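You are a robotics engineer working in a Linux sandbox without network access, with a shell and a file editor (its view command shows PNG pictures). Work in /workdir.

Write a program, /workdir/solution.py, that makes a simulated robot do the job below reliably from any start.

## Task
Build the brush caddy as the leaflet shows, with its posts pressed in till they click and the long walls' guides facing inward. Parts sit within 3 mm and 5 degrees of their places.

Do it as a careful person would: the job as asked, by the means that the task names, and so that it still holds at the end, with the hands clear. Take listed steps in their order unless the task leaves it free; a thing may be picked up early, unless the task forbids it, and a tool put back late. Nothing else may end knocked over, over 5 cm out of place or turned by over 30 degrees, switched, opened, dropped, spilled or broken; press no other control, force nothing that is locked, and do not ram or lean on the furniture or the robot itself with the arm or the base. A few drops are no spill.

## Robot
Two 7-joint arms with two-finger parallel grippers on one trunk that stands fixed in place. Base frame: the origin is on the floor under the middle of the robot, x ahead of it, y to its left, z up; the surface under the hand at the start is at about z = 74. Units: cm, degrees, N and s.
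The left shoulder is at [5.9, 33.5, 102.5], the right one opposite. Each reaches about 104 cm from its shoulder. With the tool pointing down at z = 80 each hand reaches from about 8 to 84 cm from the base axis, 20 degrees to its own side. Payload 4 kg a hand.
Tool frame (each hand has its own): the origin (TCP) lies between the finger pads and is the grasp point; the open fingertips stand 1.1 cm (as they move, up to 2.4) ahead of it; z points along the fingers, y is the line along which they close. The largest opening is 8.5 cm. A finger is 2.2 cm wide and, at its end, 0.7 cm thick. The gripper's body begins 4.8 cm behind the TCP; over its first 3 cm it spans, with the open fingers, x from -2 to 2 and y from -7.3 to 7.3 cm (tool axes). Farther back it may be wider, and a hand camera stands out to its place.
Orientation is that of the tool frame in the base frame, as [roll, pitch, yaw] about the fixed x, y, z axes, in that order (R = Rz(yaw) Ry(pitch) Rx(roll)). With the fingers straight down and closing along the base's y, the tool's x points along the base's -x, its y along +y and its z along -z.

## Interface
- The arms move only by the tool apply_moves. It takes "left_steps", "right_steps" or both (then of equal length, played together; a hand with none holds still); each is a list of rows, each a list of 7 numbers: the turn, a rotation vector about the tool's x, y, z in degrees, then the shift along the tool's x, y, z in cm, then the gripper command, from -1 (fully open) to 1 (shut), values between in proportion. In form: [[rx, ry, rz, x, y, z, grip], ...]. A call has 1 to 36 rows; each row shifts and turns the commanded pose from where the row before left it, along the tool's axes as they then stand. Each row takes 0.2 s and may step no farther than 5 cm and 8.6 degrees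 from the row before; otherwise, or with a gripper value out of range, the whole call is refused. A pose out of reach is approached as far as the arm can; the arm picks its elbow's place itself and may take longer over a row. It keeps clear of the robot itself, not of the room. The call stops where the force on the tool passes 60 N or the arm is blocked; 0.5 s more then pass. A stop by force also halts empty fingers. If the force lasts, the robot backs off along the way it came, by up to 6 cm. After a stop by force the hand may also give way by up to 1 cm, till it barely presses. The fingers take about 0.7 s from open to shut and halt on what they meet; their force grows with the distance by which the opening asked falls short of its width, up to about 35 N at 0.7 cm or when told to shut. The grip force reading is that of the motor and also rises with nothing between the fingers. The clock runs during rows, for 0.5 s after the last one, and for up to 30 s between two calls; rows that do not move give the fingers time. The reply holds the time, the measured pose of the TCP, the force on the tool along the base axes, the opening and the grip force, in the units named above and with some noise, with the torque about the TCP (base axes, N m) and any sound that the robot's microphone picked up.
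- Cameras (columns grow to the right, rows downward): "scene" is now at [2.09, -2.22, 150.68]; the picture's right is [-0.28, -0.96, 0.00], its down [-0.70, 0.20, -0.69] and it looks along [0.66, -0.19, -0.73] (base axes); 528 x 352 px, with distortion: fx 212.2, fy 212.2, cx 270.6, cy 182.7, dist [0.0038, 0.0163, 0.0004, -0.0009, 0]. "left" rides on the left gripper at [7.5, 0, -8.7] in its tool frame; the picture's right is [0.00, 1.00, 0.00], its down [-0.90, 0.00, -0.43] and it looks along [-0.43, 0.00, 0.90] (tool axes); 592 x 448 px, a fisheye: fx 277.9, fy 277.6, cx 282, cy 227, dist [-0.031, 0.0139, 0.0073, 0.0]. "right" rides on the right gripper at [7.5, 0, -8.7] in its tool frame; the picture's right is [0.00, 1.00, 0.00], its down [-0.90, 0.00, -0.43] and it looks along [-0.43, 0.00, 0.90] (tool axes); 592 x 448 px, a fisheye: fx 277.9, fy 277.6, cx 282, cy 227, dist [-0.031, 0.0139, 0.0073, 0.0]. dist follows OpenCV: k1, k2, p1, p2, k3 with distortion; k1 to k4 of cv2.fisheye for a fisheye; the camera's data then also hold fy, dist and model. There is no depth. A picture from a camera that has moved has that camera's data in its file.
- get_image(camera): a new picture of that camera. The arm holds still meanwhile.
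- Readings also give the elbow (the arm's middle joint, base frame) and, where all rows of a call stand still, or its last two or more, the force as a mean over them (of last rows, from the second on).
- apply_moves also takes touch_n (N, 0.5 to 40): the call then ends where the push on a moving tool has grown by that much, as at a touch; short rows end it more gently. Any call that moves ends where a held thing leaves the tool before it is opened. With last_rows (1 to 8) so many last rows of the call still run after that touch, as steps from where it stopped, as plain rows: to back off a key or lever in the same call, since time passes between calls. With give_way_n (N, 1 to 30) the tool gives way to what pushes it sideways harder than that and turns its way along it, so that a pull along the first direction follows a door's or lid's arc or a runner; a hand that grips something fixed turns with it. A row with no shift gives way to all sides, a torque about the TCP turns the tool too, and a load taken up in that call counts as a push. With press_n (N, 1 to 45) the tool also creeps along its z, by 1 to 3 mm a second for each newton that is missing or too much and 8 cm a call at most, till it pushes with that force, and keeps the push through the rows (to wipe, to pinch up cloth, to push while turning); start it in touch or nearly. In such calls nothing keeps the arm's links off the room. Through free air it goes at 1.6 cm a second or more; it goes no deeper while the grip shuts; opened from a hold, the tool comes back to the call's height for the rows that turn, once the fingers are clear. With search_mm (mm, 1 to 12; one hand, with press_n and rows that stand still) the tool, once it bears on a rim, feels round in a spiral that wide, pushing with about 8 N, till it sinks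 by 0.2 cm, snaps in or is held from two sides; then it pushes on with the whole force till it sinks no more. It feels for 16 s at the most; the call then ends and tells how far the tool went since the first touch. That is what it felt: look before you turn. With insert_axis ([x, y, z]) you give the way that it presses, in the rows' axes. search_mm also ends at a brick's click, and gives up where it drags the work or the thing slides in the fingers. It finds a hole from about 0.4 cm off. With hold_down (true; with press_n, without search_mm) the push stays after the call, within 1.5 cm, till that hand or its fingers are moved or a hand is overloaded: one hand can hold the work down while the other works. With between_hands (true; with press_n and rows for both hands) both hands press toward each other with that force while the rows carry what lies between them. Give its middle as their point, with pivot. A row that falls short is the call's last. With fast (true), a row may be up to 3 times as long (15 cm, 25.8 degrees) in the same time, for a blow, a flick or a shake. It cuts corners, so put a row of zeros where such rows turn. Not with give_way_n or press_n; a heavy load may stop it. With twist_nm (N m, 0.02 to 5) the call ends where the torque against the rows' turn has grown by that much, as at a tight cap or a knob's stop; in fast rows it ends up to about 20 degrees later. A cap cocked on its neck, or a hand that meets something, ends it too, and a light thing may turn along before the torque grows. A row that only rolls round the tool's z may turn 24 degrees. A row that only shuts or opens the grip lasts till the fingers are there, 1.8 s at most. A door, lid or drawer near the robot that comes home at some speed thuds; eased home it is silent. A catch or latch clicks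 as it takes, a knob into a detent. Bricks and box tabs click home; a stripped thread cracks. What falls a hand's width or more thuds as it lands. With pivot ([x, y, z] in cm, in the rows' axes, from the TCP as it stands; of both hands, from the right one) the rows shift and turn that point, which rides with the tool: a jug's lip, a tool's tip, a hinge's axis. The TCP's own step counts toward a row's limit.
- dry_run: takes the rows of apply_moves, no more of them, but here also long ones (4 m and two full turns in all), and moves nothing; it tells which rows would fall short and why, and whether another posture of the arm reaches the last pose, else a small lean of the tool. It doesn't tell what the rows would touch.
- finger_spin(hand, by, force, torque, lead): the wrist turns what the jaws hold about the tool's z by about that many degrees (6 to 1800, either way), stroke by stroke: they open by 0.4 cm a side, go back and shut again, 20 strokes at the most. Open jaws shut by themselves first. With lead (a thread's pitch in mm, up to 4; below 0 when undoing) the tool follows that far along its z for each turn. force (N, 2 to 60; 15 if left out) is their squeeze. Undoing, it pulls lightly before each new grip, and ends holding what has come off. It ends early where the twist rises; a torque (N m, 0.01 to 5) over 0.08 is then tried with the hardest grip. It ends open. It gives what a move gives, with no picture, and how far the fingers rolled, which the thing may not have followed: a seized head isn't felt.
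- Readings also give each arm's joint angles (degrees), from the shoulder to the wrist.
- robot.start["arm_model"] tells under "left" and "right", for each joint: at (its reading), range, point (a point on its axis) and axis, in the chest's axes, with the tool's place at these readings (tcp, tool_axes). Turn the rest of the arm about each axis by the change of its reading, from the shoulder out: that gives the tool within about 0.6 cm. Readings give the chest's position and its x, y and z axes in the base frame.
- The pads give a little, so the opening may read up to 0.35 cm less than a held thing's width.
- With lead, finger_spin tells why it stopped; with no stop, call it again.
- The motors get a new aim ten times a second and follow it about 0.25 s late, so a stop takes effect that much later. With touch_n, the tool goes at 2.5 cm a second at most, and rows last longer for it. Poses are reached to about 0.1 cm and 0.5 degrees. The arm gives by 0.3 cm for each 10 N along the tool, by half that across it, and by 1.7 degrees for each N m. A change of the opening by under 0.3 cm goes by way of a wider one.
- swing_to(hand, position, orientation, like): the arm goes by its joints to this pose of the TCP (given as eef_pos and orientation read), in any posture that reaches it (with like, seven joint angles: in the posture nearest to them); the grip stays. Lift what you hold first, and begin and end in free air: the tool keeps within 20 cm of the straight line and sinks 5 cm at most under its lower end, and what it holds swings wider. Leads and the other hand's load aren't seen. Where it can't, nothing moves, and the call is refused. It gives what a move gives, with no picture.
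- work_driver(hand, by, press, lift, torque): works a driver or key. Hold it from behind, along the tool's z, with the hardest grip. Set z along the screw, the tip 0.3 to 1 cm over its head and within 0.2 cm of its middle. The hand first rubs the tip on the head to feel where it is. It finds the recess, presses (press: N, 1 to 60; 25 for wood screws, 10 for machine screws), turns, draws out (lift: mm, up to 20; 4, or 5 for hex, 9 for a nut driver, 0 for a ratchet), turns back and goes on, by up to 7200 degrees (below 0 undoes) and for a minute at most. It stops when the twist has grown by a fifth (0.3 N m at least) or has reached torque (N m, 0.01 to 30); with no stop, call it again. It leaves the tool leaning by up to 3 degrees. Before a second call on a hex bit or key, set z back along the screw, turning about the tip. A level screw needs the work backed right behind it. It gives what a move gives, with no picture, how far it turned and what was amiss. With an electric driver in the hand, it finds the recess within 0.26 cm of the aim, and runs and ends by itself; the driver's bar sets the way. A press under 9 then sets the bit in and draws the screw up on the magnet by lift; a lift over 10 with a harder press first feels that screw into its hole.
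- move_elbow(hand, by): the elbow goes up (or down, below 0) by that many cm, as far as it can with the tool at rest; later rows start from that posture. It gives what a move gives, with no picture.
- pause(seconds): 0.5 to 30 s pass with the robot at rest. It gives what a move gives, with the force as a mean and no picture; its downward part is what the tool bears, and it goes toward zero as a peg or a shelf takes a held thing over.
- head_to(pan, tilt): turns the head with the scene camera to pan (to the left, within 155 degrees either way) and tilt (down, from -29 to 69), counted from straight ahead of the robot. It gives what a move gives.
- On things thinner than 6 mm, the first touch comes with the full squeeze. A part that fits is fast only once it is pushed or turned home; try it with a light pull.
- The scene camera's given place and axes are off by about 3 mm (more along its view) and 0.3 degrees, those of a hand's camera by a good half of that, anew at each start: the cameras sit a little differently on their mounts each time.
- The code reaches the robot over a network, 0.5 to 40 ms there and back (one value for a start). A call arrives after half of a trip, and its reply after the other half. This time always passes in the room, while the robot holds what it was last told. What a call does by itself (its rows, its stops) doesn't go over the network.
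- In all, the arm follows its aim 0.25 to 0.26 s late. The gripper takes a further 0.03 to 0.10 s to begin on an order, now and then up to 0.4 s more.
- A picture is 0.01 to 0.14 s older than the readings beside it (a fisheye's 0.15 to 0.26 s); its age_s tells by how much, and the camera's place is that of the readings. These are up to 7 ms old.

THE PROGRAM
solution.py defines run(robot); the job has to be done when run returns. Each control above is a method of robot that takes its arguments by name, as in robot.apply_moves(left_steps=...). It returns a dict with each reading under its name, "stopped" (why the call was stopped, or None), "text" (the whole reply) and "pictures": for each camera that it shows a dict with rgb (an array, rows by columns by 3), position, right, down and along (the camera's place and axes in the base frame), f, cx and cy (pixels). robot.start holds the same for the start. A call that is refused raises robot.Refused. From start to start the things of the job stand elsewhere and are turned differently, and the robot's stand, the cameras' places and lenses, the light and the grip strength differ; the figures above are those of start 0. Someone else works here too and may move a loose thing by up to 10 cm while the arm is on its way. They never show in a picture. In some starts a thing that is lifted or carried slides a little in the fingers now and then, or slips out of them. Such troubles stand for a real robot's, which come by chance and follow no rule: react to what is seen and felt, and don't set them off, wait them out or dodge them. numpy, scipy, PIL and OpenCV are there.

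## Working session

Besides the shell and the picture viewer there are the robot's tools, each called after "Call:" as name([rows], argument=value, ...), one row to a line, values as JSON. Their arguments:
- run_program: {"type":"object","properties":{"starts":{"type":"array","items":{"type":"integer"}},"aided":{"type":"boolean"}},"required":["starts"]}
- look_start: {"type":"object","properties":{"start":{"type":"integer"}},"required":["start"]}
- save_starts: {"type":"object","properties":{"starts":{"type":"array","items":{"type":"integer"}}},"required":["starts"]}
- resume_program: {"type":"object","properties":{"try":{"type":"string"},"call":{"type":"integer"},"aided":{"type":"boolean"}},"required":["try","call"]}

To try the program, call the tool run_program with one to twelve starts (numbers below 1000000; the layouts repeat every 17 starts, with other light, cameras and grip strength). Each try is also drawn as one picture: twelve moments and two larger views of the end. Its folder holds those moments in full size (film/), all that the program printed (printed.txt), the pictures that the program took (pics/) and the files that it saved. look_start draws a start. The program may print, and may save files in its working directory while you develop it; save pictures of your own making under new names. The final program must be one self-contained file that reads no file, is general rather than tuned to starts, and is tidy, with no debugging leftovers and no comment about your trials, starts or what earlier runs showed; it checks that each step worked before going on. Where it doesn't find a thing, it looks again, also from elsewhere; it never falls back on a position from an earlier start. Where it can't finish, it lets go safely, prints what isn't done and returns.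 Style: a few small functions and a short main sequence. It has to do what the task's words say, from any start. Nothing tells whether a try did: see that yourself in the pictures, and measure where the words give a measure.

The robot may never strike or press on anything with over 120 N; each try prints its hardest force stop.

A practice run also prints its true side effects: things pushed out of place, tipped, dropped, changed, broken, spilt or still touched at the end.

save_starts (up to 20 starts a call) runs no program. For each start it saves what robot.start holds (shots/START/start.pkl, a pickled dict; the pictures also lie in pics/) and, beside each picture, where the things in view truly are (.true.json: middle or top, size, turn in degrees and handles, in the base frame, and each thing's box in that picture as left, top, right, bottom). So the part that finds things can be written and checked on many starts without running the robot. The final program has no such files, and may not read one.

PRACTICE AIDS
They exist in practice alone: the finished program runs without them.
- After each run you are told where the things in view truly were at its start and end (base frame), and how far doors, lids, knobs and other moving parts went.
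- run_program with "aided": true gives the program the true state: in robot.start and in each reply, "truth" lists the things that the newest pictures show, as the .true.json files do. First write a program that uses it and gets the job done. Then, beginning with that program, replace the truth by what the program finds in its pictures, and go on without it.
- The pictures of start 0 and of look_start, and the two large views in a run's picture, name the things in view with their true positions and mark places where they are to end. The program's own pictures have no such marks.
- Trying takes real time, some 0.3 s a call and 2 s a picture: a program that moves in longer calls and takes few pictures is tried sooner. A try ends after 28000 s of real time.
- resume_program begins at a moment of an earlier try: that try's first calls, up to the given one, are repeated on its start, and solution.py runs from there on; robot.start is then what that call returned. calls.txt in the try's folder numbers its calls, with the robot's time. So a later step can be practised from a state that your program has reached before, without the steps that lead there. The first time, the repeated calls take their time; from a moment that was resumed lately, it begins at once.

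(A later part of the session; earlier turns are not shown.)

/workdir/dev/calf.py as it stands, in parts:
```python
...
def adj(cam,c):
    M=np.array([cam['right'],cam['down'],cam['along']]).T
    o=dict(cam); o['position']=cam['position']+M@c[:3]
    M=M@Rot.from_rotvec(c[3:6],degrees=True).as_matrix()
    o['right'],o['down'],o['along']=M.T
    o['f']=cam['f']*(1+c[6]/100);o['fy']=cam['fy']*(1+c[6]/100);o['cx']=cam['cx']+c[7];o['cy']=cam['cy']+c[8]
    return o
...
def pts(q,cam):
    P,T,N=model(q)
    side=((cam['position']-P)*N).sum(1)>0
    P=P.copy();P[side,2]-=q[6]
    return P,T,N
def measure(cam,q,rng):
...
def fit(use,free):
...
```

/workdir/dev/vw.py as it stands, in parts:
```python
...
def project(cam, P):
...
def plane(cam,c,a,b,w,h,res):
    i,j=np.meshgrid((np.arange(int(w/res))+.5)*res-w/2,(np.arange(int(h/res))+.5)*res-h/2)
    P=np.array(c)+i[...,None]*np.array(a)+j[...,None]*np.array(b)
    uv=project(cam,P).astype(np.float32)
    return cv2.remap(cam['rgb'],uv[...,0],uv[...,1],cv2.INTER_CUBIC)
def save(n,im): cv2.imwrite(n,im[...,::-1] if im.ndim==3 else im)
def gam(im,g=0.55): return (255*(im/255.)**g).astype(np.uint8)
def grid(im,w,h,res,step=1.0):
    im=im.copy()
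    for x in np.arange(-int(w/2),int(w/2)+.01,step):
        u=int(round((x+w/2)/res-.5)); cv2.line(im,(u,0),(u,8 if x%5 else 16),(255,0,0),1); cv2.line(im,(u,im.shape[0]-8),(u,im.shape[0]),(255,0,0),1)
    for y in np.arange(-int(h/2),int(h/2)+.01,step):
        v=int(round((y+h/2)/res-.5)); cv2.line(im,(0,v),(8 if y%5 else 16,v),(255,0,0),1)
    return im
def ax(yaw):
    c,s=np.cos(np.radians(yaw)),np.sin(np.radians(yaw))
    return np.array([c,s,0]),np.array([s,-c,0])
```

```bash
cd /workdir; cat > dev/cal2.py <<'EOF'
exec(open('dev/calf.py').read())
S=pickle.load(open('runs/004_start0/shots.pkl','rb'))
for h in ('right','left'):
    use=[s for s in S if s[0].startswith(h)]
    fit(use,[0,1,2,3,6,7,8,9,10,11,12])
    fit(use,[0,1,2,3,4,5,6,7,8,9,10,11,12,16])
    v=fit(use,[0,1,2,3,6,7,8,9,10,11,12,16])
    pickle.dump(v,open(f'/tmp/cal_{h}.pkl','wb'))
    for s in use:
        w=v.copy(); cam=adj(s[1],v[7:]); m=measure(cam,v[:7],3)
        def res(p):
            w[:4]=p; return (((project(cam,pts(w[:7],cam)[0])-m[0])*m[1]).sum(1)+w[16])[m[2]]
        print('    ',s[0],least_squares(res,v[:4],loss='cauchy',f_scale=.3).x-v[:4])
S={s[0]:s for s in S}
cl=pickle.load(open('/tmp/cal_left.pkl','rb'))[7:];cr=pickle.load(open('/tmp/cal_right.pkl','rb'))[7:]
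ims=[]
r=.0125
def pl(tag,c,dx):
    p,R=S[tag][3][2:]
    return grid(gam(plane(adj(S[tag][1],c),p+R@[dx,0,4],R[:,1]*-1,R[:,2],5,13,r),.45),5,13,r)
ims=[pl('side2',cl,1.0),pl('side2',cl,0),pl('held',cr,1.0)]
a,b=ax(-88); top=grid(gam(plane(adj(S['pre'][1],cr),[66.1,-33,84.65],a,b,5,6.5,r),.45),5,6.5,r)
a,b=ax(-94); so=grid(gam(plane(adj(S['right1'][1],cr),np.array([55.4,-9.7,75.6])+7.4*a+3.9*b,a,b,5,6.5,r),.45),5,6.5,r)
save('/tmp/a.png',np.hstack(ims+[np.vstack([top,so])]))
EOF
python3 dev/cal2.py
```

```text
obj [ 55.395  -9.71  -94.023  75.53    9.      5.5     1.254] cam [ 0.162  0.112 -0.526 -0.162  0.316 -0.102  0.     0.     0.     0.   ]
   rms [('right0', 91, 0.16), ('right1', 88, 0.17), ('right2', 95, 0.1), ('right3', 64, 0.31), ('right4', 67, 0.21), ('right5', 63, 0.15), ('right6', 48, 0.17)]
obj [ 55.4    -9.71  -93.993  75.503   8.953   5.457   1.231] cam [ 0.159  0.073 -0.456 -0.231  0.323 -0.128  0.     0.     0.     0.314]
   rms [('right0', 92, 0.16), ('right1', 88, 0.15), ('right2', 95, 0.1), ('right3', 64, 0.27), ('right4', 68, 0.22), ('right5', 64, 0.13), ('right6', 47, 0.13)]
obj [ 55.396  -9.71  -94.023  75.529   9.      5.5     1.253] cam [ 0.162  0.112 -0.527 -0.162  0.316 -0.102  0.     0.     0.     0.008]
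   rms [('right0', 91, 0.17), ('right1', 88, 0.18), ('right2', 95, 0.1), ('right3', 64, 0.31), ('right4', 67, 0.21), ('right5', 63, 0.15), ('right6', 48, 0.16)]
     right0 [ 0.01   0.002  0.006 -0.012]
     right1 [-0.019  0.003 -0.02   0.012]
     right2 [ 0.011 -0.011  0.001 -0.01 ]
     right3 [-0.011  0.017 -0.008 -0.023]
     right4 [ 0.001 -0.012 -0.033  0.009]
     right5 [ 0.002 -0.     0.009  0.007]
     right6 [ 0.003 -0.019  0.025 -0.011]
obj [ 55.411  -9.686 -93.946  75.472   9.      5.5     1.288] cam [-0.08  -0.064 -0.119 -0.05   0.316  0.05   0.     0.     0.     0.   ]
   rms [('left0', 93, 0.17), ('left1', 86, 0.16), ('left2', 96, 0.14), ('left3', 56, 0.14), ('left4', 67, 0.25), ('left5', 49, 0.21), ('left6', 59, 0.19)]
obj [ 55.405  -9.684 -94.002  75.507   9.016   5.515   1.328] cam [-0.071 -0.049 -0.106 -0.032  0.298  0.082  0.     0.     0.    -0.292]
   rms [('left0', 92, 0.18), ('left1', 86, 0.19), ('left2', 96, 0.13), ('left3', 56, 0.14), ('left4', 67, 0.21), ('left5', 49, 0.23), ('left6', 59, 0.16)]
obj [ 55.406  -9.685 -94.002  75.499   9.      5.5     1.317] cam [-0.068 -0.055 -0.084 -0.042  0.292  0.088  0.     0.     0.    -0.182]
   rms [('left0', 92, 0.18), ('left1', 86, 0.18), ('left2', 96, 0.14), ('left3', 56, 0.13), ('left4', 67, 0.21), ('left5', 49, 0.23), ('left6', 58, 0.16)]
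     left0 [-0.009  0.003 -0.007  0.002]
     left1 [ 0.003 -0.001  0.044 -0.015]
     left2 [ 0.029  0.001  0.05  -0.007]
     left3 [-0.002  0.001 -0.019 -0.004]
     left4 [-0.007  0.011 -0.045  0.005]
     left5 [ 0.004 -0.011 -0.015  0.015]
     left6 [-0.012 -0.01   0.051  0.032]
```

View /tmp/a.png

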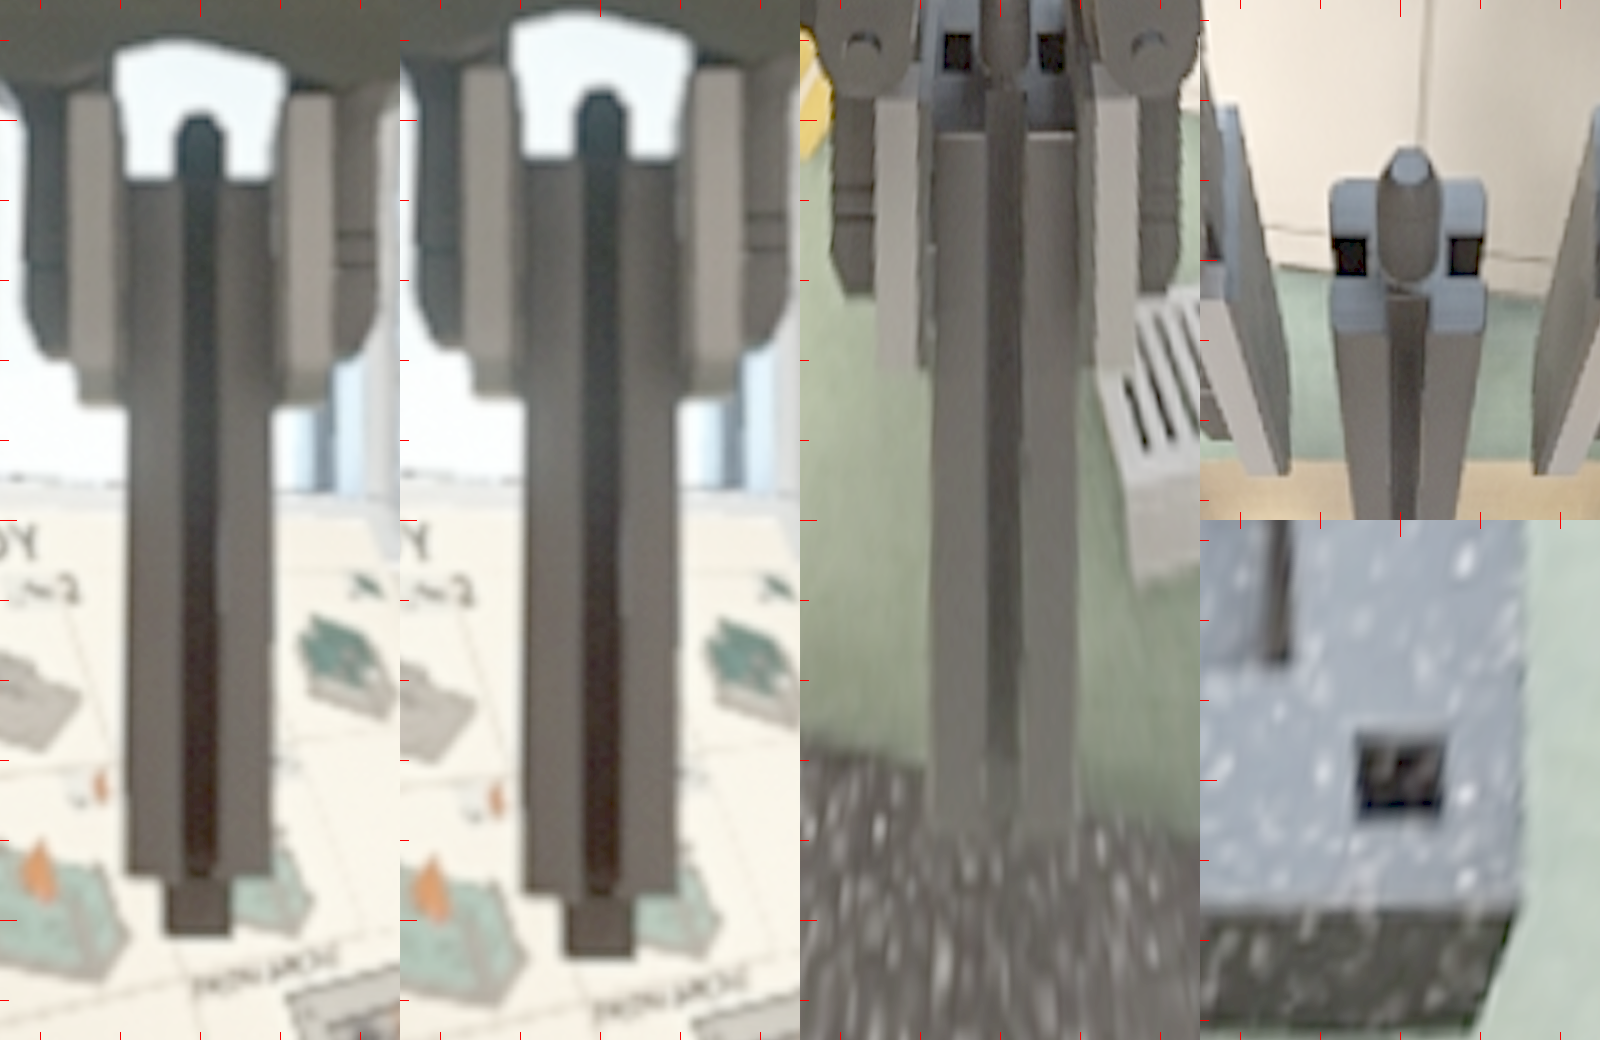

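```bash
cd /workdir; python3 -c "
import sys,json; sys.path.insert(0,'dev')
from vw import *
ims=[]
for s in range(17):
    d=pickle.load(open(f'shots/{s}/start.pkl','rb'))
    ims.append(cv2.resize(d['pictures']['right']['rgb'][::-1,::-1][110:],None,fx=.66,fy=.66,interpolation=cv2.INTER_AREA))
    T=[t for t in json.load(open(f'shots/{s}/pics/000_left.true.json'))['things'] if 'long' in t['name']]
    print(s,[t['yaw'] for t in T],end='; ')
for s in (3,11,12):
    d=pickle.load(open(f'shots/{s}/start.pkl','rb'))
    ims.append(cv2.resize(d['pictures']['left']['rgb'][::-1,::-1][110:],None,fx=.66,fy=.66,interpolation=cv2.INTER_AREA))
save('/tmp/a.png',np.vstack([np.hstack(ims[i:i+4]) for i in range(0,20,4)]))
"
```

```text
0 [-90.0, -90.0]; 1 [-90.0, -90.0]; 2 [-88.0, -88.0]; 3 [-90.0, -90.0]; 4 [-90.0, -90.0]; 5 [-87.0, -87.0]; 6 [-90.0, -90.0]; 7 [-90.0, -90.0]; 8 [-90.0, -90.0]; 9 [-88.0, -88.0]; 10 [-86.0, -86.0]; 11 [-89.0, -89.0]; 12 [-91.0, -91.0]; 13 [-90.0, -90.0]; 14 [-90.0, -90.0]; 15 [-89.0, -89.0]; 16 [-90.0, -90.0]; 
```

View /tmp/a.png

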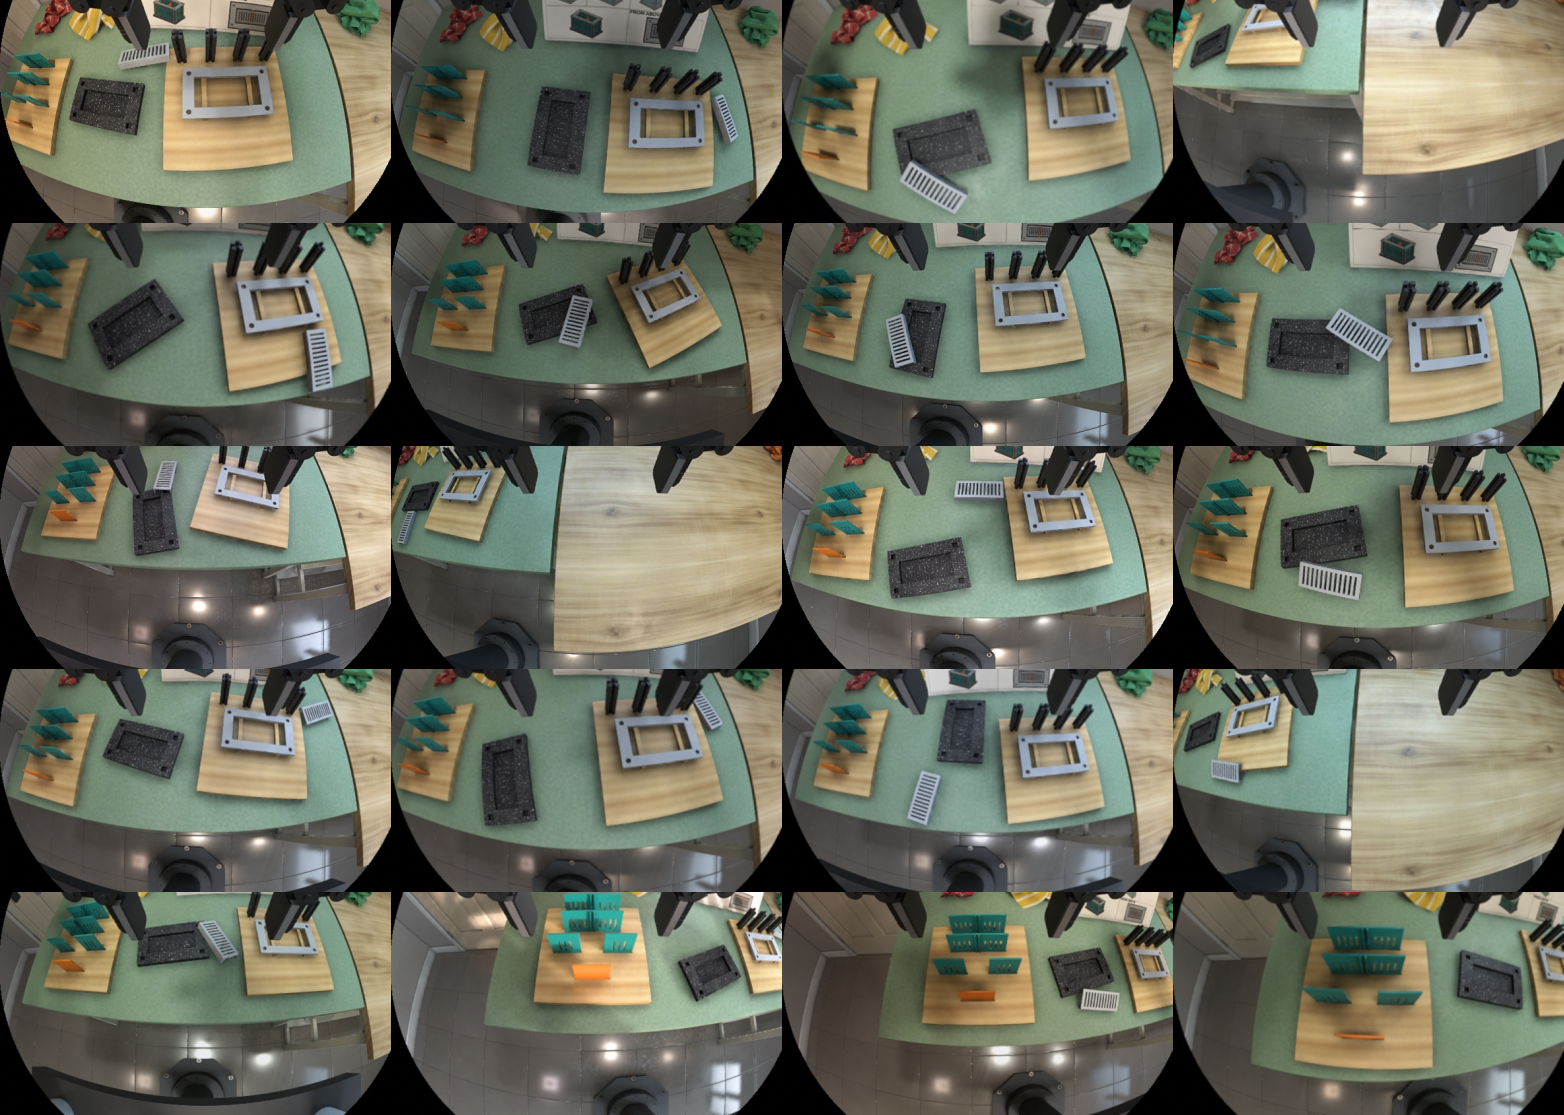

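```bash
cd /workdir; cat > dev/collect.py <<'EOF'
import numpy as np, pickle, cv2
from scipy.spatial.transform import Rotation as Rot
np.set_printoptions(precision=2,suppress=True,linewidth=200)
def frame(at=(0,0,0),yaw=0,pitch=0,roll=0):
    T=np.eye(4); T[:3,:3]=Rot.from_euler('xyz',[roll,pitch,yaw],degrees=True).as_matrix(); T[:3,3]=at; return T
DOWN=frame(pitch=180)
def tool(at,yaw,tilt=0): return frame(at,yaw,-tilt)@DOWN
def aimed(at,yaw,tilt,dist): return tool(at,yaw,tilt)@frame(np.array([.43,0,-.903])*dist-[7.5,0,-8.7])
class Bot:
    def __init__(s,robot): s.robot=robot; s.r=robot.start
    def pose(s,h): return frame(s.r[h+'_eef_pos'],*s.r[h+'_orientation'][::-1])
    def split(s,h,T):
        side=1 if h=='left' else -1
        y=np.degrees(np.arctan2(-T[0,1],T[1,1])); y=side*((side*y+40)%360-40)
        return np.r_[T[:3,3],y,Rot.from_matrix((frame(yaw=-y)@T@DOWN)[:3,:3]).as_rotvec(degrees=True)]
    def go(s,goals):
        ends={h:(s.split(h,s.pose(h)),s.split(h,T)) for h,T in goals.items()}
        n=int(max(max(np.linalg.norm((b-a)[:3])/4.5,(abs((b-a)[3])+np.linalg.norm((b-a)[4:]))/8.4) for a,b in ends.values()))+1
        rows={}
        for h,(a,b) in ends.items():
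            P=[]
            for q in np.linspace(a,b,n+1):
                T=np.eye(4);T[:3,:3]=Rot.from_rotvec(q[4:],degrees=True).as_matrix()
                P.append(frame(q[:3],q[3])@T@DOWN)
            D=[np.linalg.inv(p)@q for p,q in zip(P,P[1:])]
            rows[h+'_steps']=[[*map(float,Rot.from_matrix(d[:3,:3]).as_rotvec(degrees=True)),*map(float,d[:3,3]),-1.0] for d in D]
        for i in range(0,n,36): s.r=s.robot.apply_moves(**{k:v[i:i+36] for k,v in rows.items()})
        for h,T in goals.items():
            E=np.linalg.inv(T)@s.pose(h); e=np.linalg.norm(E[:3,3]); a=np.degrees(Rot.from_matrix(E[:3,:3]).magnitude())
            s.log.append((h,T,s.pose(h),s.r[h+'_joint angles'],s.r[h+'_elbow']))
            if e>.6 or a>1.2 or s.r['stopped']: print('SHORT',h,T[:3,3],round(e,2),round(a,1),s.r[h+'_joint angles'],s.r['stopped'])
def run(robot):
    b=Bot(robot); b.log=[]; shots=[]
    H={'left':1,'right':-1}
    def snap(tag):
        b.r=robot.pause(seconds=.5)
        for h in H:
            b.r=robot.get_image(camera=h)
            shots.append(dict(tag=tag,hand=h,pic=b.r['pictures'][h],truth=b.r['truth'],state={k:v for k,v in b.r.items() if k not in('pictures','truth','text')}))
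    base=np.array([t for t in robot.start['truth'] if t['name']=='caddy base'][0]['centre'])
    b.go({h:tool((45,22*s,105),15*s,5) for h,s in H.items()}); snap('A')
    b.go({h:tool((62,28*s,103),25*s,5) for h,s in H.items()}); snap('B')
    b.go({h:tool((base[0]-2,base[1]+17*s,94),170*s) for h,s in H.items()}); snap('C')
    b.go({h:aimed((*base[:2],88),285*s,35,35) for h,s in H.items()}); snap('D')
    pickle.dump((shots,b.log),open('shots.pkl','wb'))
EOF
cp dev/collect.py solution.py
```

```text
(no output)
```

Call:
run_program(starts=[2,3,9], aided=true)

```text
start 2: the program crashed; ended at 3 s after 4 calls; force stops 0; side effects: none; picture: runs/005_start2/film.png
truly, at the start (base frame, cm): caddy base middle [47.4, -0.6, 74.8], turned -74.0 degrees; drain grate middle [39.3, 0.0, 76.1], turned -119.0 degrees; long wall panel middle [58.4, 28.4, 78.9], turned -88.0 degrees; end wall panel middle [46.9, 33.8, 78.9], turned -88.0 degrees; long wall panel middle [52.9, 28.2, 78.9], turned -88.0 degrees; end wall panel middle [47.3, 22.2, 78.9], turned -88.0 degrees; dividing panel middle [40.6, 27.8, 78.4], turned -88.0 degrees; top rim middle [55.4, -30.1, 77.0], turned -90.0 degrees; corner post middle [63.7, -21.1, 80.2], turned -90.0 degrees; corner post middle [63.7, -27.1, 80.2], turned -90.0 degrees; corner post middle [63.6, -33.1, 80.2], turned -90.0 degrees; corner post middle [63.6, -39.1, 80.2], turned -90.0 degrees; panel rack middle [48.1, 28.0, 74.9], turned -88.0 degrees; post block middle [53.6, -30.1, 75.3], turned -90.0 degrees; caddy leaflet middle [80.1, -26.8, 87.3], turned -90.0 degrees; yellow dishcloth middle [76.1, 11.4, 76.5]
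truly, at the end (base frame, cm): caddy base middle [47.4, -0.6, 74.8], turned -74.0 degrees; drain grate middle [39.3, 0.0, 76.1], turned -119.0 degrees; long wall panel middle [58.4, 28.4, 78.9], turned -88.0 degrees; end wall panel middle [46.9, 33.8, 78.9], turned -88.0 degrees; long wall panel middle [52.9, 28.2, 78.9], turned -88.0 degrees; end wall panel middle [47.3, 22.2, 78.9], turned -88.0 degrees; dividing panel middle [40.6, 27.8, 78.4], turned -88.0 degrees; top rim middle [55.4, -30.1, 77.0], turned -90.0 degrees; corner post middle [63.7, -21.1, 80.2], turned -90.0 degrees; corner post middle [63.7, -27.1, 80.2], turned -90.0 degrees; corner post middle [63.6, -33.1, 80.2], turned -90.0 degrees; corner post middle [63.6, -39.1, 80.2], turned -90.0 degrees; panel rack middle [48.1, 28.0, 74.9], turned -88.0 degrees; post block middle [53.6, -30.1, 75.3], turned -90.0 degrees; caddy leaflet middle [80.1, -26.8, 87.3], turned -90.0 degrees; yellow dishcloth middle [76.1, 11.4, 76.5]
Traceback (most recent call last):
  File "solution.py", line 42, in run
    b.go({h:tool((62,28*s,103),25*s,5) for h,s in H.items()}); snap('B')
    ~~~~^^^^^^^^^^^^^^^^^^^^^^^^^^^^^^^^^^^^^^^^^^^^^^^^^^^^^
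  File "solution.py", line 17, in go
    ends={h:(s.split(h,s.pose(h)),s.split(h,T)) for h,T in goals.items()}
                       ~~~~~~^^^
  File "solution.py", line 11, in pose
    def pose(s,h): return frame(s.r[h+'_eef_pos'],*s.r[h+'_orientation'][::-1])
                                ~~~^^^^^^^^^^^^^^
KeyError: 'left_eef_pos'

start 3: the program crashed; ended at 5 s after 4 calls; force stops 0; side effects: none; picture: runs/005_start3/film.png
truly, at the start (base frame, cm): caddy base middle [58.6, -9.5, 74.8], turned 108.0 degrees; drain grate middle [74.0, -54.6, 75.7], turned 77.0 degrees; long wall panel middle [74.2, 22.0, 78.9], turned -90.0 degrees; end wall panel middle [63.0, 27.8, 78.9], turned -90.0 degrees; long wall panel middle [68.7, 22.0, 78.9], turned -90.0 degrees; end wall panel middle [63.0, 16.2, 78.9], turned -90.0 degrees; dividing panel middle [56.5, 22.0, 78.4], turned -90.0 degrees; top rim middle [65.8, -36.0, 77.0], turned -90.0 degrees; corner post middle [74.0, -27.0, 80.2], turned -90.0 degrees; corner post middle [74.0, -33.0, 80.2], turned -90.0 degrees; corner post middle [74.0, -39.0, 80.2], turned -90.0 degrees; corner post middle [74.0, -45.0, 80.2], turned -90.0 degrees; panel rack middle [64.0, 22.0, 74.9], turned -90.0 degrees
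truly, at the end (base frame, cm): caddy base middle [58.6, -9.5, 74.8], turned 108.0 degrees; drain grate middle [74.0, -54.6, 75.7], turned 77.0 degrees; long wall panel middle [74.2, 22.0, 78.9], turned -90.0 degrees; end wall panel middle [63.0, 27.8, 78.9], turned -90.0 degrees; long wall panel middle [68.7, 22.0, 78.9], turned -90.0 degrees; end wall panel middle [63.0, 16.2, 78.9], turned -90.0 degrees; dividing panel middle [56.5, 22.0, 78.4], turned -90.0 degrees; top rim middle [65.8, -36.0, 77.0], turned -90.0 degrees; corner post middle [74.0, -27.0, 80.2], turned -90.0 degrees; corner post middle [74.0, -33.0, 80.2], turned -90.0 degrees; corner post middle [74.0, -39.0, 80.2], turned -90.0 degrees; corner post middle [74.0, -45.0, 80.2], turned -90.0 degrees; panel rack middle [64.0, 22.0, 74.9], turned -90.0 degrees; post block middle [64.0, -36.0, 75.3], turned -90.0 degrees
Traceback (most recent call last):
  File "solution.py", line 42, in run
    b.go({h:tool((62,28*s,103),25*s,5) for h,s in H.items()}); snap('B')
    ~~~~^^^^^^^^^^^^^^^^^^^^^^^^^^^^^^^^^^^^^^^^^^^^^^^^^^^^^
  File "solution.py", line 17, in go
    ends={h:(s.split(h,s.pose(h)),s.split(h,T)) for h,T in goals.items()}
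                       ~~~~~~^^^
  File "solution.py", line 11, in pose
    def pose(s,h): return frame(s.r[h+'_eef_pos'],*s.r[h+'_orientation'][::-1])
                                ~~~^^^^^^^^^^^^^^
KeyError: 'left_eef_pos'

start 9: the program crashed; ended at 5 s after 4 calls; force stops 0; side effects: none; picture: runs/005_start9/film.png
truly, at the start (base frame, cm): caddy base middle [66.0, 8.0, 74.8], turned -90.0 degrees; drain grate middle [53.7, 8.3, 74.9], turned 179.0 degrees; long wall panel middle [73.5, 38.4, 78.9], turned -88.0 degrees; end wall panel middle [62.1, 43.7, 78.9], turned -88.0 degrees; long wall panel middle [68.0, 38.1, 78.9], turned -88.0 degrees; end wall panel middle [62.5, 32.1, 78.9], turned -88.0 degrees; dividing panel middle [55.8, 37.6, 78.4], turned -88.0 degrees; top rim middle [66.9, -18.1, 77.0], turned -96.0 degrees; corner post middle [76.1, -10.1, 80.2], turned -96.0 degrees; corner post middle [75.4, -16.0, 80.2], turned -96.0 degrees; corner post middle [74.7, -22.0, 80.2], turned -96.0 degrees; corner post middle [74.1, -28.0, 80.2], turned -96.0 degrees; panel rack middle [63.3, 37.9, 74.9], turned -88.0 degrees
truly, at the end (base frame, cm): caddy base middle [66.0, 8.0, 74.8], turned -90.0 degrees; drain grate middle [53.7, 8.3, 74.9], turned 179.0 degrees; long wall panel middle [73.5, 38.4, 78.9], turned -88.0 degrees; end wall panel middle [62.1, 43.7, 78.9], turned -88.0 degrees; long wall panel middle [68.0, 38.1, 78.9], turned -88.0 degrees; end wall panel middle [62.5, 32.1, 78.9], turned -88.0 degrees; dividing panel middle [55.8, 37.6, 78.4], turned -88.0 degrees; top rim middle [66.9, -18.1, 77.0], turned -96.0 degrees; corner post middle [76.1, -10.1, 80.2], turned -96.0 degrees; corner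 post middle [75.4, -16.0, 80.2], turned -96.0 degrees; corner post middle [74.7, -22.0, 80.2], turned -96.0 degrees; corner post middle [74.1, -28.0, 80.2], turned -96.0 degrees; post block middle [65.1, -17.9, 75.3], turned -96.0 degrees; panel rack middle [63.3, 37.9, 74.9], turned -88.0 degrees
Traceback (most recent call last):
  File "solution.py", line 42, in run
    b.go({h:tool((62,28*s,103),25*s,5) for h,s in H.items()}); snap('B')
    ~~~~^^^^^^^^^^^^^^^^^^^^^^^^^^^^^^^^^^^^^^^^^^^^^^^^^^^^^
  File "solution.py", line 17, in go
    ends={h:(s.split(h,s.pose(h)),s.split(h,T)) for h,T in goals.items()}
                       ~~~~~~^^^
  File "solution.py", line 11, in pose
    def pose(s,h): return frame(s.r[h+'_eef_pos'],*s.r[h+'_orientation'][::-1])
                                ~~~^^^^^^^^^^^^^^
KeyError: 'left_eef_pos'
```

```bash
cd /workdir; sed -i "s/b.r=robot.get_image(camera=h)/r=robot.get_image(camera=h)/; s/pic=b.r\['pictures'\]\[h\],truth=b.r\['truth'\]/pic=r['pictures'][h],truth=r['truth']/" dev/collect.py; cp dev/collect.py solution.py
```

```text
(no output)
```

Call:
run_program(starts=[2,3,5,8,9,12], aided=true)

```text
start 2: the program ran to its end; ended at 16 s after 16 calls; force stops 0; side effects: none; picture: runs/006_start2/film.png
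truly, at the start (base frame, cm): caddy base middle [47.4, -0.6, 74.8], turned -74.0 degrees; drain grate middle [39.3, 0.0, 76.1], turned -119.0 degrees; long wall panel middle [58.4, 28.4, 78.9], turned -88.0 degrees; end wall panel middle [46.9, 33.8, 78.9], turned -88.0 degrees; long wall panel middle [52.9, 28.2, 78.9], turned -88.0 degrees; end wall panel middle [47.3, 22.2, 78.9], turned -88.0 degrees; dividing panel middle [40.6, 27.8, 78.4], turned -88.0 degrees; top rim middle [55.4, -30.1, 77.0], turned -90.0 degrees; corner post middle [63.7, -21.1, 80.2], turned -90.0 degrees; corner post middle [63.7, -27.1, 80.2], turned -90.0 degrees; corner post middle [63.6, -33.1, 80.2], turned -90.0 degrees; corner post middle [63.6, -39.1, 80.2], turned -90.0 degrees; panel rack middle [48.1, 28.0, 74.9], turned -88.0 degrees; post block middle [53.6, -30.1, 75.3], turned -90.0 degrees; caddy leaflet middle [80.1, -26.8, 87.3], turned -90.0 degrees; yellow dishcloth middle [76.1, 11.4, 76.5]
truly, at the end (base frame, cm): caddy base middle [47.4, -0.6, 74.8], turned -74.0 degrees; drain grate middle [39.3, 0.0, 76.1], turned -119.0 degrees; long wall panel middle [58.4, 28.4, 78.9], turned -88.0 degrees; end wall panel middle [46.9, 33.8, 78.9], turned -88.0 degrees; long wall panel middle [52.9, 28.2, 78.9], turned -88.0 degrees; end wall panel middle [47.3, 22.2, 78.9], turned -88.0 degrees; dividing panel middle [40.6, 27.8, 78.4], turned -88.0 degrees; top rim middle [55.4, -30.1, 77.0], turned -90.0 degrees; corner post middle [63.7, -21.1, 80.2], turned -90.0 degrees; corner post middle [63.7, -27.1, 80.2], turned -90.0 degrees; corner post middle [63.6, -33.1, 80.2], turned -90.0 degrees; corner post middle [63.6, -39.1, 80.2], turned -90.0 degrees; panel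 rack middle [48.1, 28.0, 74.9], turned -88.0 degrees; post block middle [53.6, -30.1, 75.3], turned -90.0 degrees; caddy leaflet middle [80.1, -26.8, 87.3], turned -90.0 degrees; yellow dishcloth middle [76.1, 11.4, 76.5]

start 3: the program ran to its end; ended at 13 s after 16 calls; force stops 0; side effects: none; picture: runs/006_start3/film.png
truly, at the start (base frame, cm): caddy base middle [58.6, -9.5, 74.8], turned 108.0 degrees; drain grate middle [74.0, -54.6, 75.7], turned 77.0 degrees; long wall panel middle [74.2, 22.0, 78.9], turned -90.0 degrees; end wall panel middle [63.0, 27.8, 78.9], turned -90.0 degrees; long wall panel middle [68.7, 22.0, 78.9], turned -90.0 degrees; end wall panel middle [63.0, 16.2, 78.9], turned -90.0 degrees; dividing panel middle [56.5, 22.0, 78.4], turned -90.0 degrees; top rim middle [65.8, -36.0, 77.0], turned -90.0 degrees; corner post middle [74.0, -27.0, 80.2], turned -90.0 degrees; corner post middle [74.0, -33.0, 80.2], turned -90.0 degrees; corner post middle [74.0, -39.0, 80.2], turned -90.0 degrees; corner post middle [74.0, -45.0, 80.2], turned -90.0 degrees; panel rack middle [64.0, 22.0, 74.9], turned -90.0 degrees
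truly, at the end (base frame, cm): caddy base middle [58.6, -9.5, 74.8], turned 108.0 degrees; drain grate middle [74.0, -54.6, 75.7], turned 77.0 degrees; long wall panel middle [74.2, 22.0, 78.9], turned -90.0 degrees; end wall panel middle [63.0, 27.8, 78.9], turned -90.0 degrees; long wall panel middle [68.7, 22.0, 78.9], turned -90.0 degrees; end wall panel middle [63.0, 16.2, 78.9], turned -90.0 degrees; dividing panel middle [56.5, 22.0, 78.4], turned -90.0 degrees; top rim middle [65.8, -36.0, 77.0], turned -90.0 degrees; corner post middle [74.0, -27.0, 80.2], turned -90.0 degrees; corner post middle [74.0, -33.0, 80.2], turned -90.0 degrees; corner post middle [74.0, -39.0, 80.2], turned -90.0 degrees; corner post middle [74.0, -45.0, 80.2], turned -90.0 degrees; panel rack middle [64.0, 22.0, 74.9], turned -90.0 degrees; post block middle [64.0, -36.0, 75.3], turned -90.0 degrees; caddy leaflet middle [92.7, -23.2, 87.3], turned -94.0 degrees; yellow dishcloth middle [90.8, 6.6, 76.4]
SHORT left [56.6  7.5 94. ] 20.53 128.6 [-2.2, 35.5, -22.4, 64.4, 16.7, 80.3, 119.9] None
SHORT right [ 56.6 -26.5  94. ] 9.81 136.7 [37.8, 69.0, 117.1, 67.7, -79.1, 117.3, -175.3] None
SHORT left [ 53.6    9.16 102.43] 17.84 125.4 [-0.2, 35.0, -20.5, 65.0, 16.7, 79.9, 112.3] None
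SHORT right [ 53.6  -28.16 102.43] 7.96 111.1 [37.7, 68.9, 117.1, 67.7, -79.1, 117.3, -175.3] None

start 5: the program ran to its end; ended at 17 s after 16 calls; force stops 0; side effects: none; picture: runs/006_start5/film.png
truly, at the start (base frame, cm): caddy base middle [51.9, -1.9, 74.8], turned -70.0 degrees; drain grate middle [49.5, -7.3, 76.5], turned -13.0 degrees; long wall panel middle [63.4, 28.2, 78.9], turned -87.0 degrees; end wall panel middle [51.9, 33.4, 78.9], turned -87.0 degrees; long wall panel middle [57.9, 27.9, 78.9], turned -87.0 degrees; end wall panel middle [52.5, 21.8, 78.9], turned -87.0 degrees; dividing panel middle [45.7, 27.2, 78.4], turned -87.0 degrees; top rim middle [56.5, -30.4, 77.0], turned -69.0 degrees; corner post middle [60.9, -19.0, 80.2], turned -69.0 degrees; corner post middle [63.1, -24.6, 80.2], turned -69.0 degrees; corner post middle [65.3, -30.2, 80.2], turned -69.0 degrees; corner post middle [67.4, -35.8, 80.2], turned -69.0 degrees; panel rack middle [53.2, 27.7, 74.9], turned -87.0 degrees; post block middle [54.8, -31.0, 75.3], turned -69.0 degrees; red napkin middle [86.5, 33.9, 75.8]
truly, at the end (base frame, cm): caddy base middle [51.9, -1.9, 74.8], turned -70.0 degrees; drain grate middle [49.5, -7.3, 76.5], turned -13.0 degrees; long wall panel middle [63.4, 28.2, 78.9], turned -87.0 degrees; end wall panel middle [51.9, 33.4, 78.9], turned -87.0 degrees; long wall panel middle [57.9, 27.9, 78.9], turned -87.0 degrees; end wall panel middle [52.5, 21.8, 78.9], turned -87.0 degrees; dividing panel middle [45.7, 27.2, 78.4], turned -87.0 degrees; top rim middle [56.5, -30.4, 77.0], turned -69.0 degrees; corner post middle [60.9, -19.0, 80.2], turned -69.0 degrees; corner post middle [63.1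, -24.6, 80.2], turned -69.0 degrees; corner post middle [65.3, -30.2, 80.2], turned -69.0 degrees; corner post middle [67.4, -35.8, 80.2], turned -69.0 degrees; panel rack middle [53.2, 27.7, 74.9], turned -87.0 degrees; post block middle [54.8, -31.0, 75.3], turned -69.0 degrees; caddy leaflet middle [84.8, -21.4, 87.3], turned -96.0 degrees; yellow dishcloth middle [81.1, 11.4, 76.5]

start 8: the program ran to its end; ended at 16 s after 16 calls; force stops 0; side effects: none; picture: runs/006_start8/film.png
truly, at the start (base frame, cm): caddy base middle [57.4, 3.5, 74.8], turned -169.0 degrees; drain grate middle [70.6, 1.3, 75.8], turned -2.0 degrees; long wall panel middle [74.2, 32.0, 78.9], turned -90.0 degrees; end wall panel middle [63.0, 37.8, 78.9], turned -90.0 degrees; long wall panel middle [68.7, 32.0, 78.9], turned -90.0 degrees; end wall panel middle [63.0, 26.2, 78.9], turned -90.0 degrees; dividing panel middle [56.5, 32.0, 78.4], turned -90.0 degrees; top rim middle [66.2, -21.8, 77.0], turned -104.0 degrees; corner post middle [76.3, -15.1, 80.2], turned -104.0 degrees; corner post middle [74.9, -20.9, 80.2], turned -104.0 degrees; corner post middle [73.4, -26.7, 80.2], turned -104.0 degrees; corner post middle [72.0, -32.6, 80.2], turned -104.0 degrees; panel rack middle [64.0, 32.0, 74.9], turned -90.0 degrees; post block middle [64.4, -21.4, 75.3], turned -104.0 degrees
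truly, at the end (base frame, cm): caddy base middle [57.4, 3.5, 74.8], turned -169.0 degrees; drain grate middle [70.6, 1.3, 75.8], turned -2.0 degrees; long wall panel middle [74.2, 32.0, 78.9], turned -90.0 degrees; end wall panel middle [63.0, 37.8, 78.9], turned -90.0 degrees; long wall panel middle [68.7, 32.0, 78.9], turned -90.0 degrees; end wall panel middle [63.0, 26.2, 78.9], turned -90.0 degrees; dividing panel middle [56.5, 32.0, 78.4], turned -90.0 degrees; top rim middle [66.2, -21.8, 77.0], turned -104.0 degrees; corner post middle [76.3, -15.1, 80.2], turned -104.0 degrees; corner post middle [74.9, -20.9, 80.2], turned -104.0 degrees; corner post middle [73.4, -26.7, 80.2], turned -104.0 degrees; corner post middle [72.0, -32.6, 80.2], turned -104.0 degrees; post block middle [64.4, -21.4, 75.3], turned -104.0 degrees; panel rack middle [64.0, 32.0, 74.9], turned -90.0 degrees

start 9: the program ran to its end; ended at 12 s after 16 calls; force stops 0; side effects: none; picture: runs/006_start9/film.png
truly, at the start (base frame, cm): caddy base middle [66.0, 8.0, 74.8], turned -90.0 degrees; drain grate middle [53.7, 8.3, 74.9], turned 179.0 degrees; long wall panel middle [73.5, 38.4, 78.9], turned -88.0 degrees; end wall panel middle [62.1, 43.7, 78.9], turned -88.0 degrees; long wall panel middle [68.0, 38.1, 78.9], turned -88.0 degrees; end wall panel middle [62.5, 32.1, 78.9], turned -88.0 degrees; dividing panel middle [55.8, 37.6, 78.4], turned -88.0 degrees; top rim middle [66.9, -18.1, 77.0], turned -96.0 degrees; corner post middle [76.1, -10.1, 80.2], turned -96.0 degrees; corner post middle [75.4, -16.0, 80.2], turned -96.0 degrees; corner post middle [74.7, -22.0, 80.2], turned -96.0 degrees; corner post middle [74.1, -28.0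, 80.2], turned -96.0 degrees; panel rack middle [63.3, 37.9, 74.9], turned -88.0 degrees
truly, at the end (base frame, cm): caddy base middle [66.0, 8.0, 74.8], turned -90.0 degrees; drain grate middle [53.7, 8.3, 74.9], turned 179.0 degrees; long wall panel middle [73.5, 38.4, 78.9], turned -88.0 degrees; end wall panel middle [62.1, 43.7, 78.9], turned -88.0 degrees; long wall panel middle [68.0, 38.1, 78.9], turned -88.0 degrees; end wall panel middle [62.5, 32.1, 78.9], turned -88.0 degrees; dividing panel middle [55.8, 37.6, 78.4], turned -88.0 degrees; top rim middle [66.9, -18.1, 77.0], turned -96.0 degrees; corner post middle [76.1, -10.1, 80.2], turned -96.0 degrees; corner post middle [75.4, -16.0, 80.2], turned -96.0 degrees; corner post middle [74.7, -22.0, 80.2], turned -96.0 degrees; corner post middle [74.1, -28.0, 80.2], turned -96.0 degrees; panel rack middle [63.3, 37.9, 74.9], turned -88.0 degrees; post block middle [65.1, -17.9, 75.3], turned -96.0 degrees; caddy leaflet middle [93.1, -17.6, 87.3], turned -85.0 degrees; yellow dishcloth middle [91.1, 21.4, 76.5]
SHORT left [64. 25. 94.] 9.16 137.3 [37.4, 68.9, 117.1, 66.9, -79.6, 117.3, -175.2] None
SHORT right [64. -9. 94.] 20.11 138.2 [38.3, 68.4, 116.4, 66.4, -78.9, 117.0, -175.6] None
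SHORT left [ 61.    26.66 102.43] 1.58 110.8 [37.4, 68.9, 117.1, 67.0, -79.5, 117.3, -175.5] None
SHORT right [ 61.   -10.66 102.43] 16.42 109.7 [38.3, 68.4, 116.3, 66.5, -78.9, 117.0, -175.5] None

start 12: the program ran to its end; ended at 15 s after 16 calls; force stops 0; side effects: none; picture: runs/006_start12/film.png
truly, at the start (base frame, cm): caddy base middle [54.0, 4.3, 74.8], turned -105.0 degrees; drain grate middle [64.3, -42.9, 75.7], turned -71.0 degrees; long wall panel middle [61.1, 32.9, 78.9], turned -91.0 degrees; end wall panel middle [50.0, 39.0, 78.9], turned -91.0 degrees; long wall panel middle [55.6, 33.0, 78.9], turned -91.0 degrees; end wall panel middle [49.7, 27.4, 78.9], turned -91.0 degrees; dividing panel middle [43.4, 33.4, 78.4], turned -91.0 degrees; top rim middle [56.9, -23.2, 77.0], turned -97.0 degrees; corner post middle [66.2, -15.3, 80.2], turned -97.0 degrees; corner post middle [65.4, -21.3, 80.2], turned -97.0 degrees; corner post middle [64.6, -27.2, 80.2], turned -97.0 degrees; corner post middle [63.8, -33.2, 80.2], turned -97.0 degrees; panel rack middle [50.9, 33.2, 74.9], turned -91.0 degrees; post block middle [55.1, -23.0, 75.3], turned -97.0 degrees; yellow dishcloth middle [81.1, 16.5, 76.5]; caddy leaflet middle [84.1, -19.3, 87.3], turned -92.0 degrees
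truly, at the end (base frame, cm): caddy base middle [54.0, 4.3, 74.8], turned -105.0 degrees; drain grate middle [64.3, -42.9, 75.7], turned -71.0 degrees; long wall panel middle [61.1, 32.9, 78.9], turned -91.0 degrees; end wall panel middle [50.0, 39.0, 78.9], turned -91.0 degrees; long wall panel middle [55.6, 33.0, 78.9], turned -91.0 degrees; end wall panel middle [49.7, 27.4, 78.9], turned -91.0 degrees; dividing panel middle [43.4, 33.4, 78.4], turned -91.0 degrees; top rim middle [56.9, -23.2, 77.0], turned -97.0 degrees; corner post middle [66.2, -15.3, 80.2], turned -97.0 degrees; corner post middle [65.4, -21.3, 80.2], turned -97.0 degrees; corner post middle [64.6, -27.2, 80.2], turned -97.0 degrees; corner post middle [63.8, -33.2, 80.2], turned -97.0 degrees; panel rack middle [50.9, 33.2, 74.9], turned -91.0 degrees; post block middle [55.1, -23.0, 75.3], turned -97.0 degrees; caddy leaflet middle [84.1, -19.3, 87.3], turned -92.0 degrees; yellow dishcloth middle [81.1, 16.5, 76.5]
```

```bash
cd /workdir; cat runs/006*/printed.txt
```

```text
SHORT left [56.6  7.5 94. ] 20.53 128.6 [-2.2, 35.5, -22.4, 64.4, 16.7, 80.3, 119.9] None
SHORT right [ 56.6 -26.5  94. ] 9.81 136.7 [37.8, 69.0, 117.1, 67.7, -79.1, 117.3, -175.3] None
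SHORT left [ 53.6    9.16 102.43] 17.84 125.4 [-0.2, 35.0, -20.5, 65.0, 16.7, 79.9, 112.3] None
SHORT right [ 53.6  -28.16 102.43] 7.96 111.1 [37.7, 68.9, 117.1, 67.7, -79.1, 117.3, -175.3] None
SHORT left [64. 25. 94.] 9.16 137.3 [37.4, 68.9, 117.1, 66.9, -79.6, 117.3, -175.2] None
SHORT right [64. -9. 94.] 20.11 138.2 [38.3, 68.4, 116.4, 66.4, -78.9, 117.0, -175.6] None
SHORT left [ 61.    26.66 102.43] 1.58 110.8 [37.4, 68.9, 117.1, 67.0, -79.5, 117.3, -175.5] None
SHORT right [ 61.   -10.66 102.43] 16.42 109.7 [38.3, 68.4, 116.3, 66.5, -78.9, 117.0, -175.5] None
```

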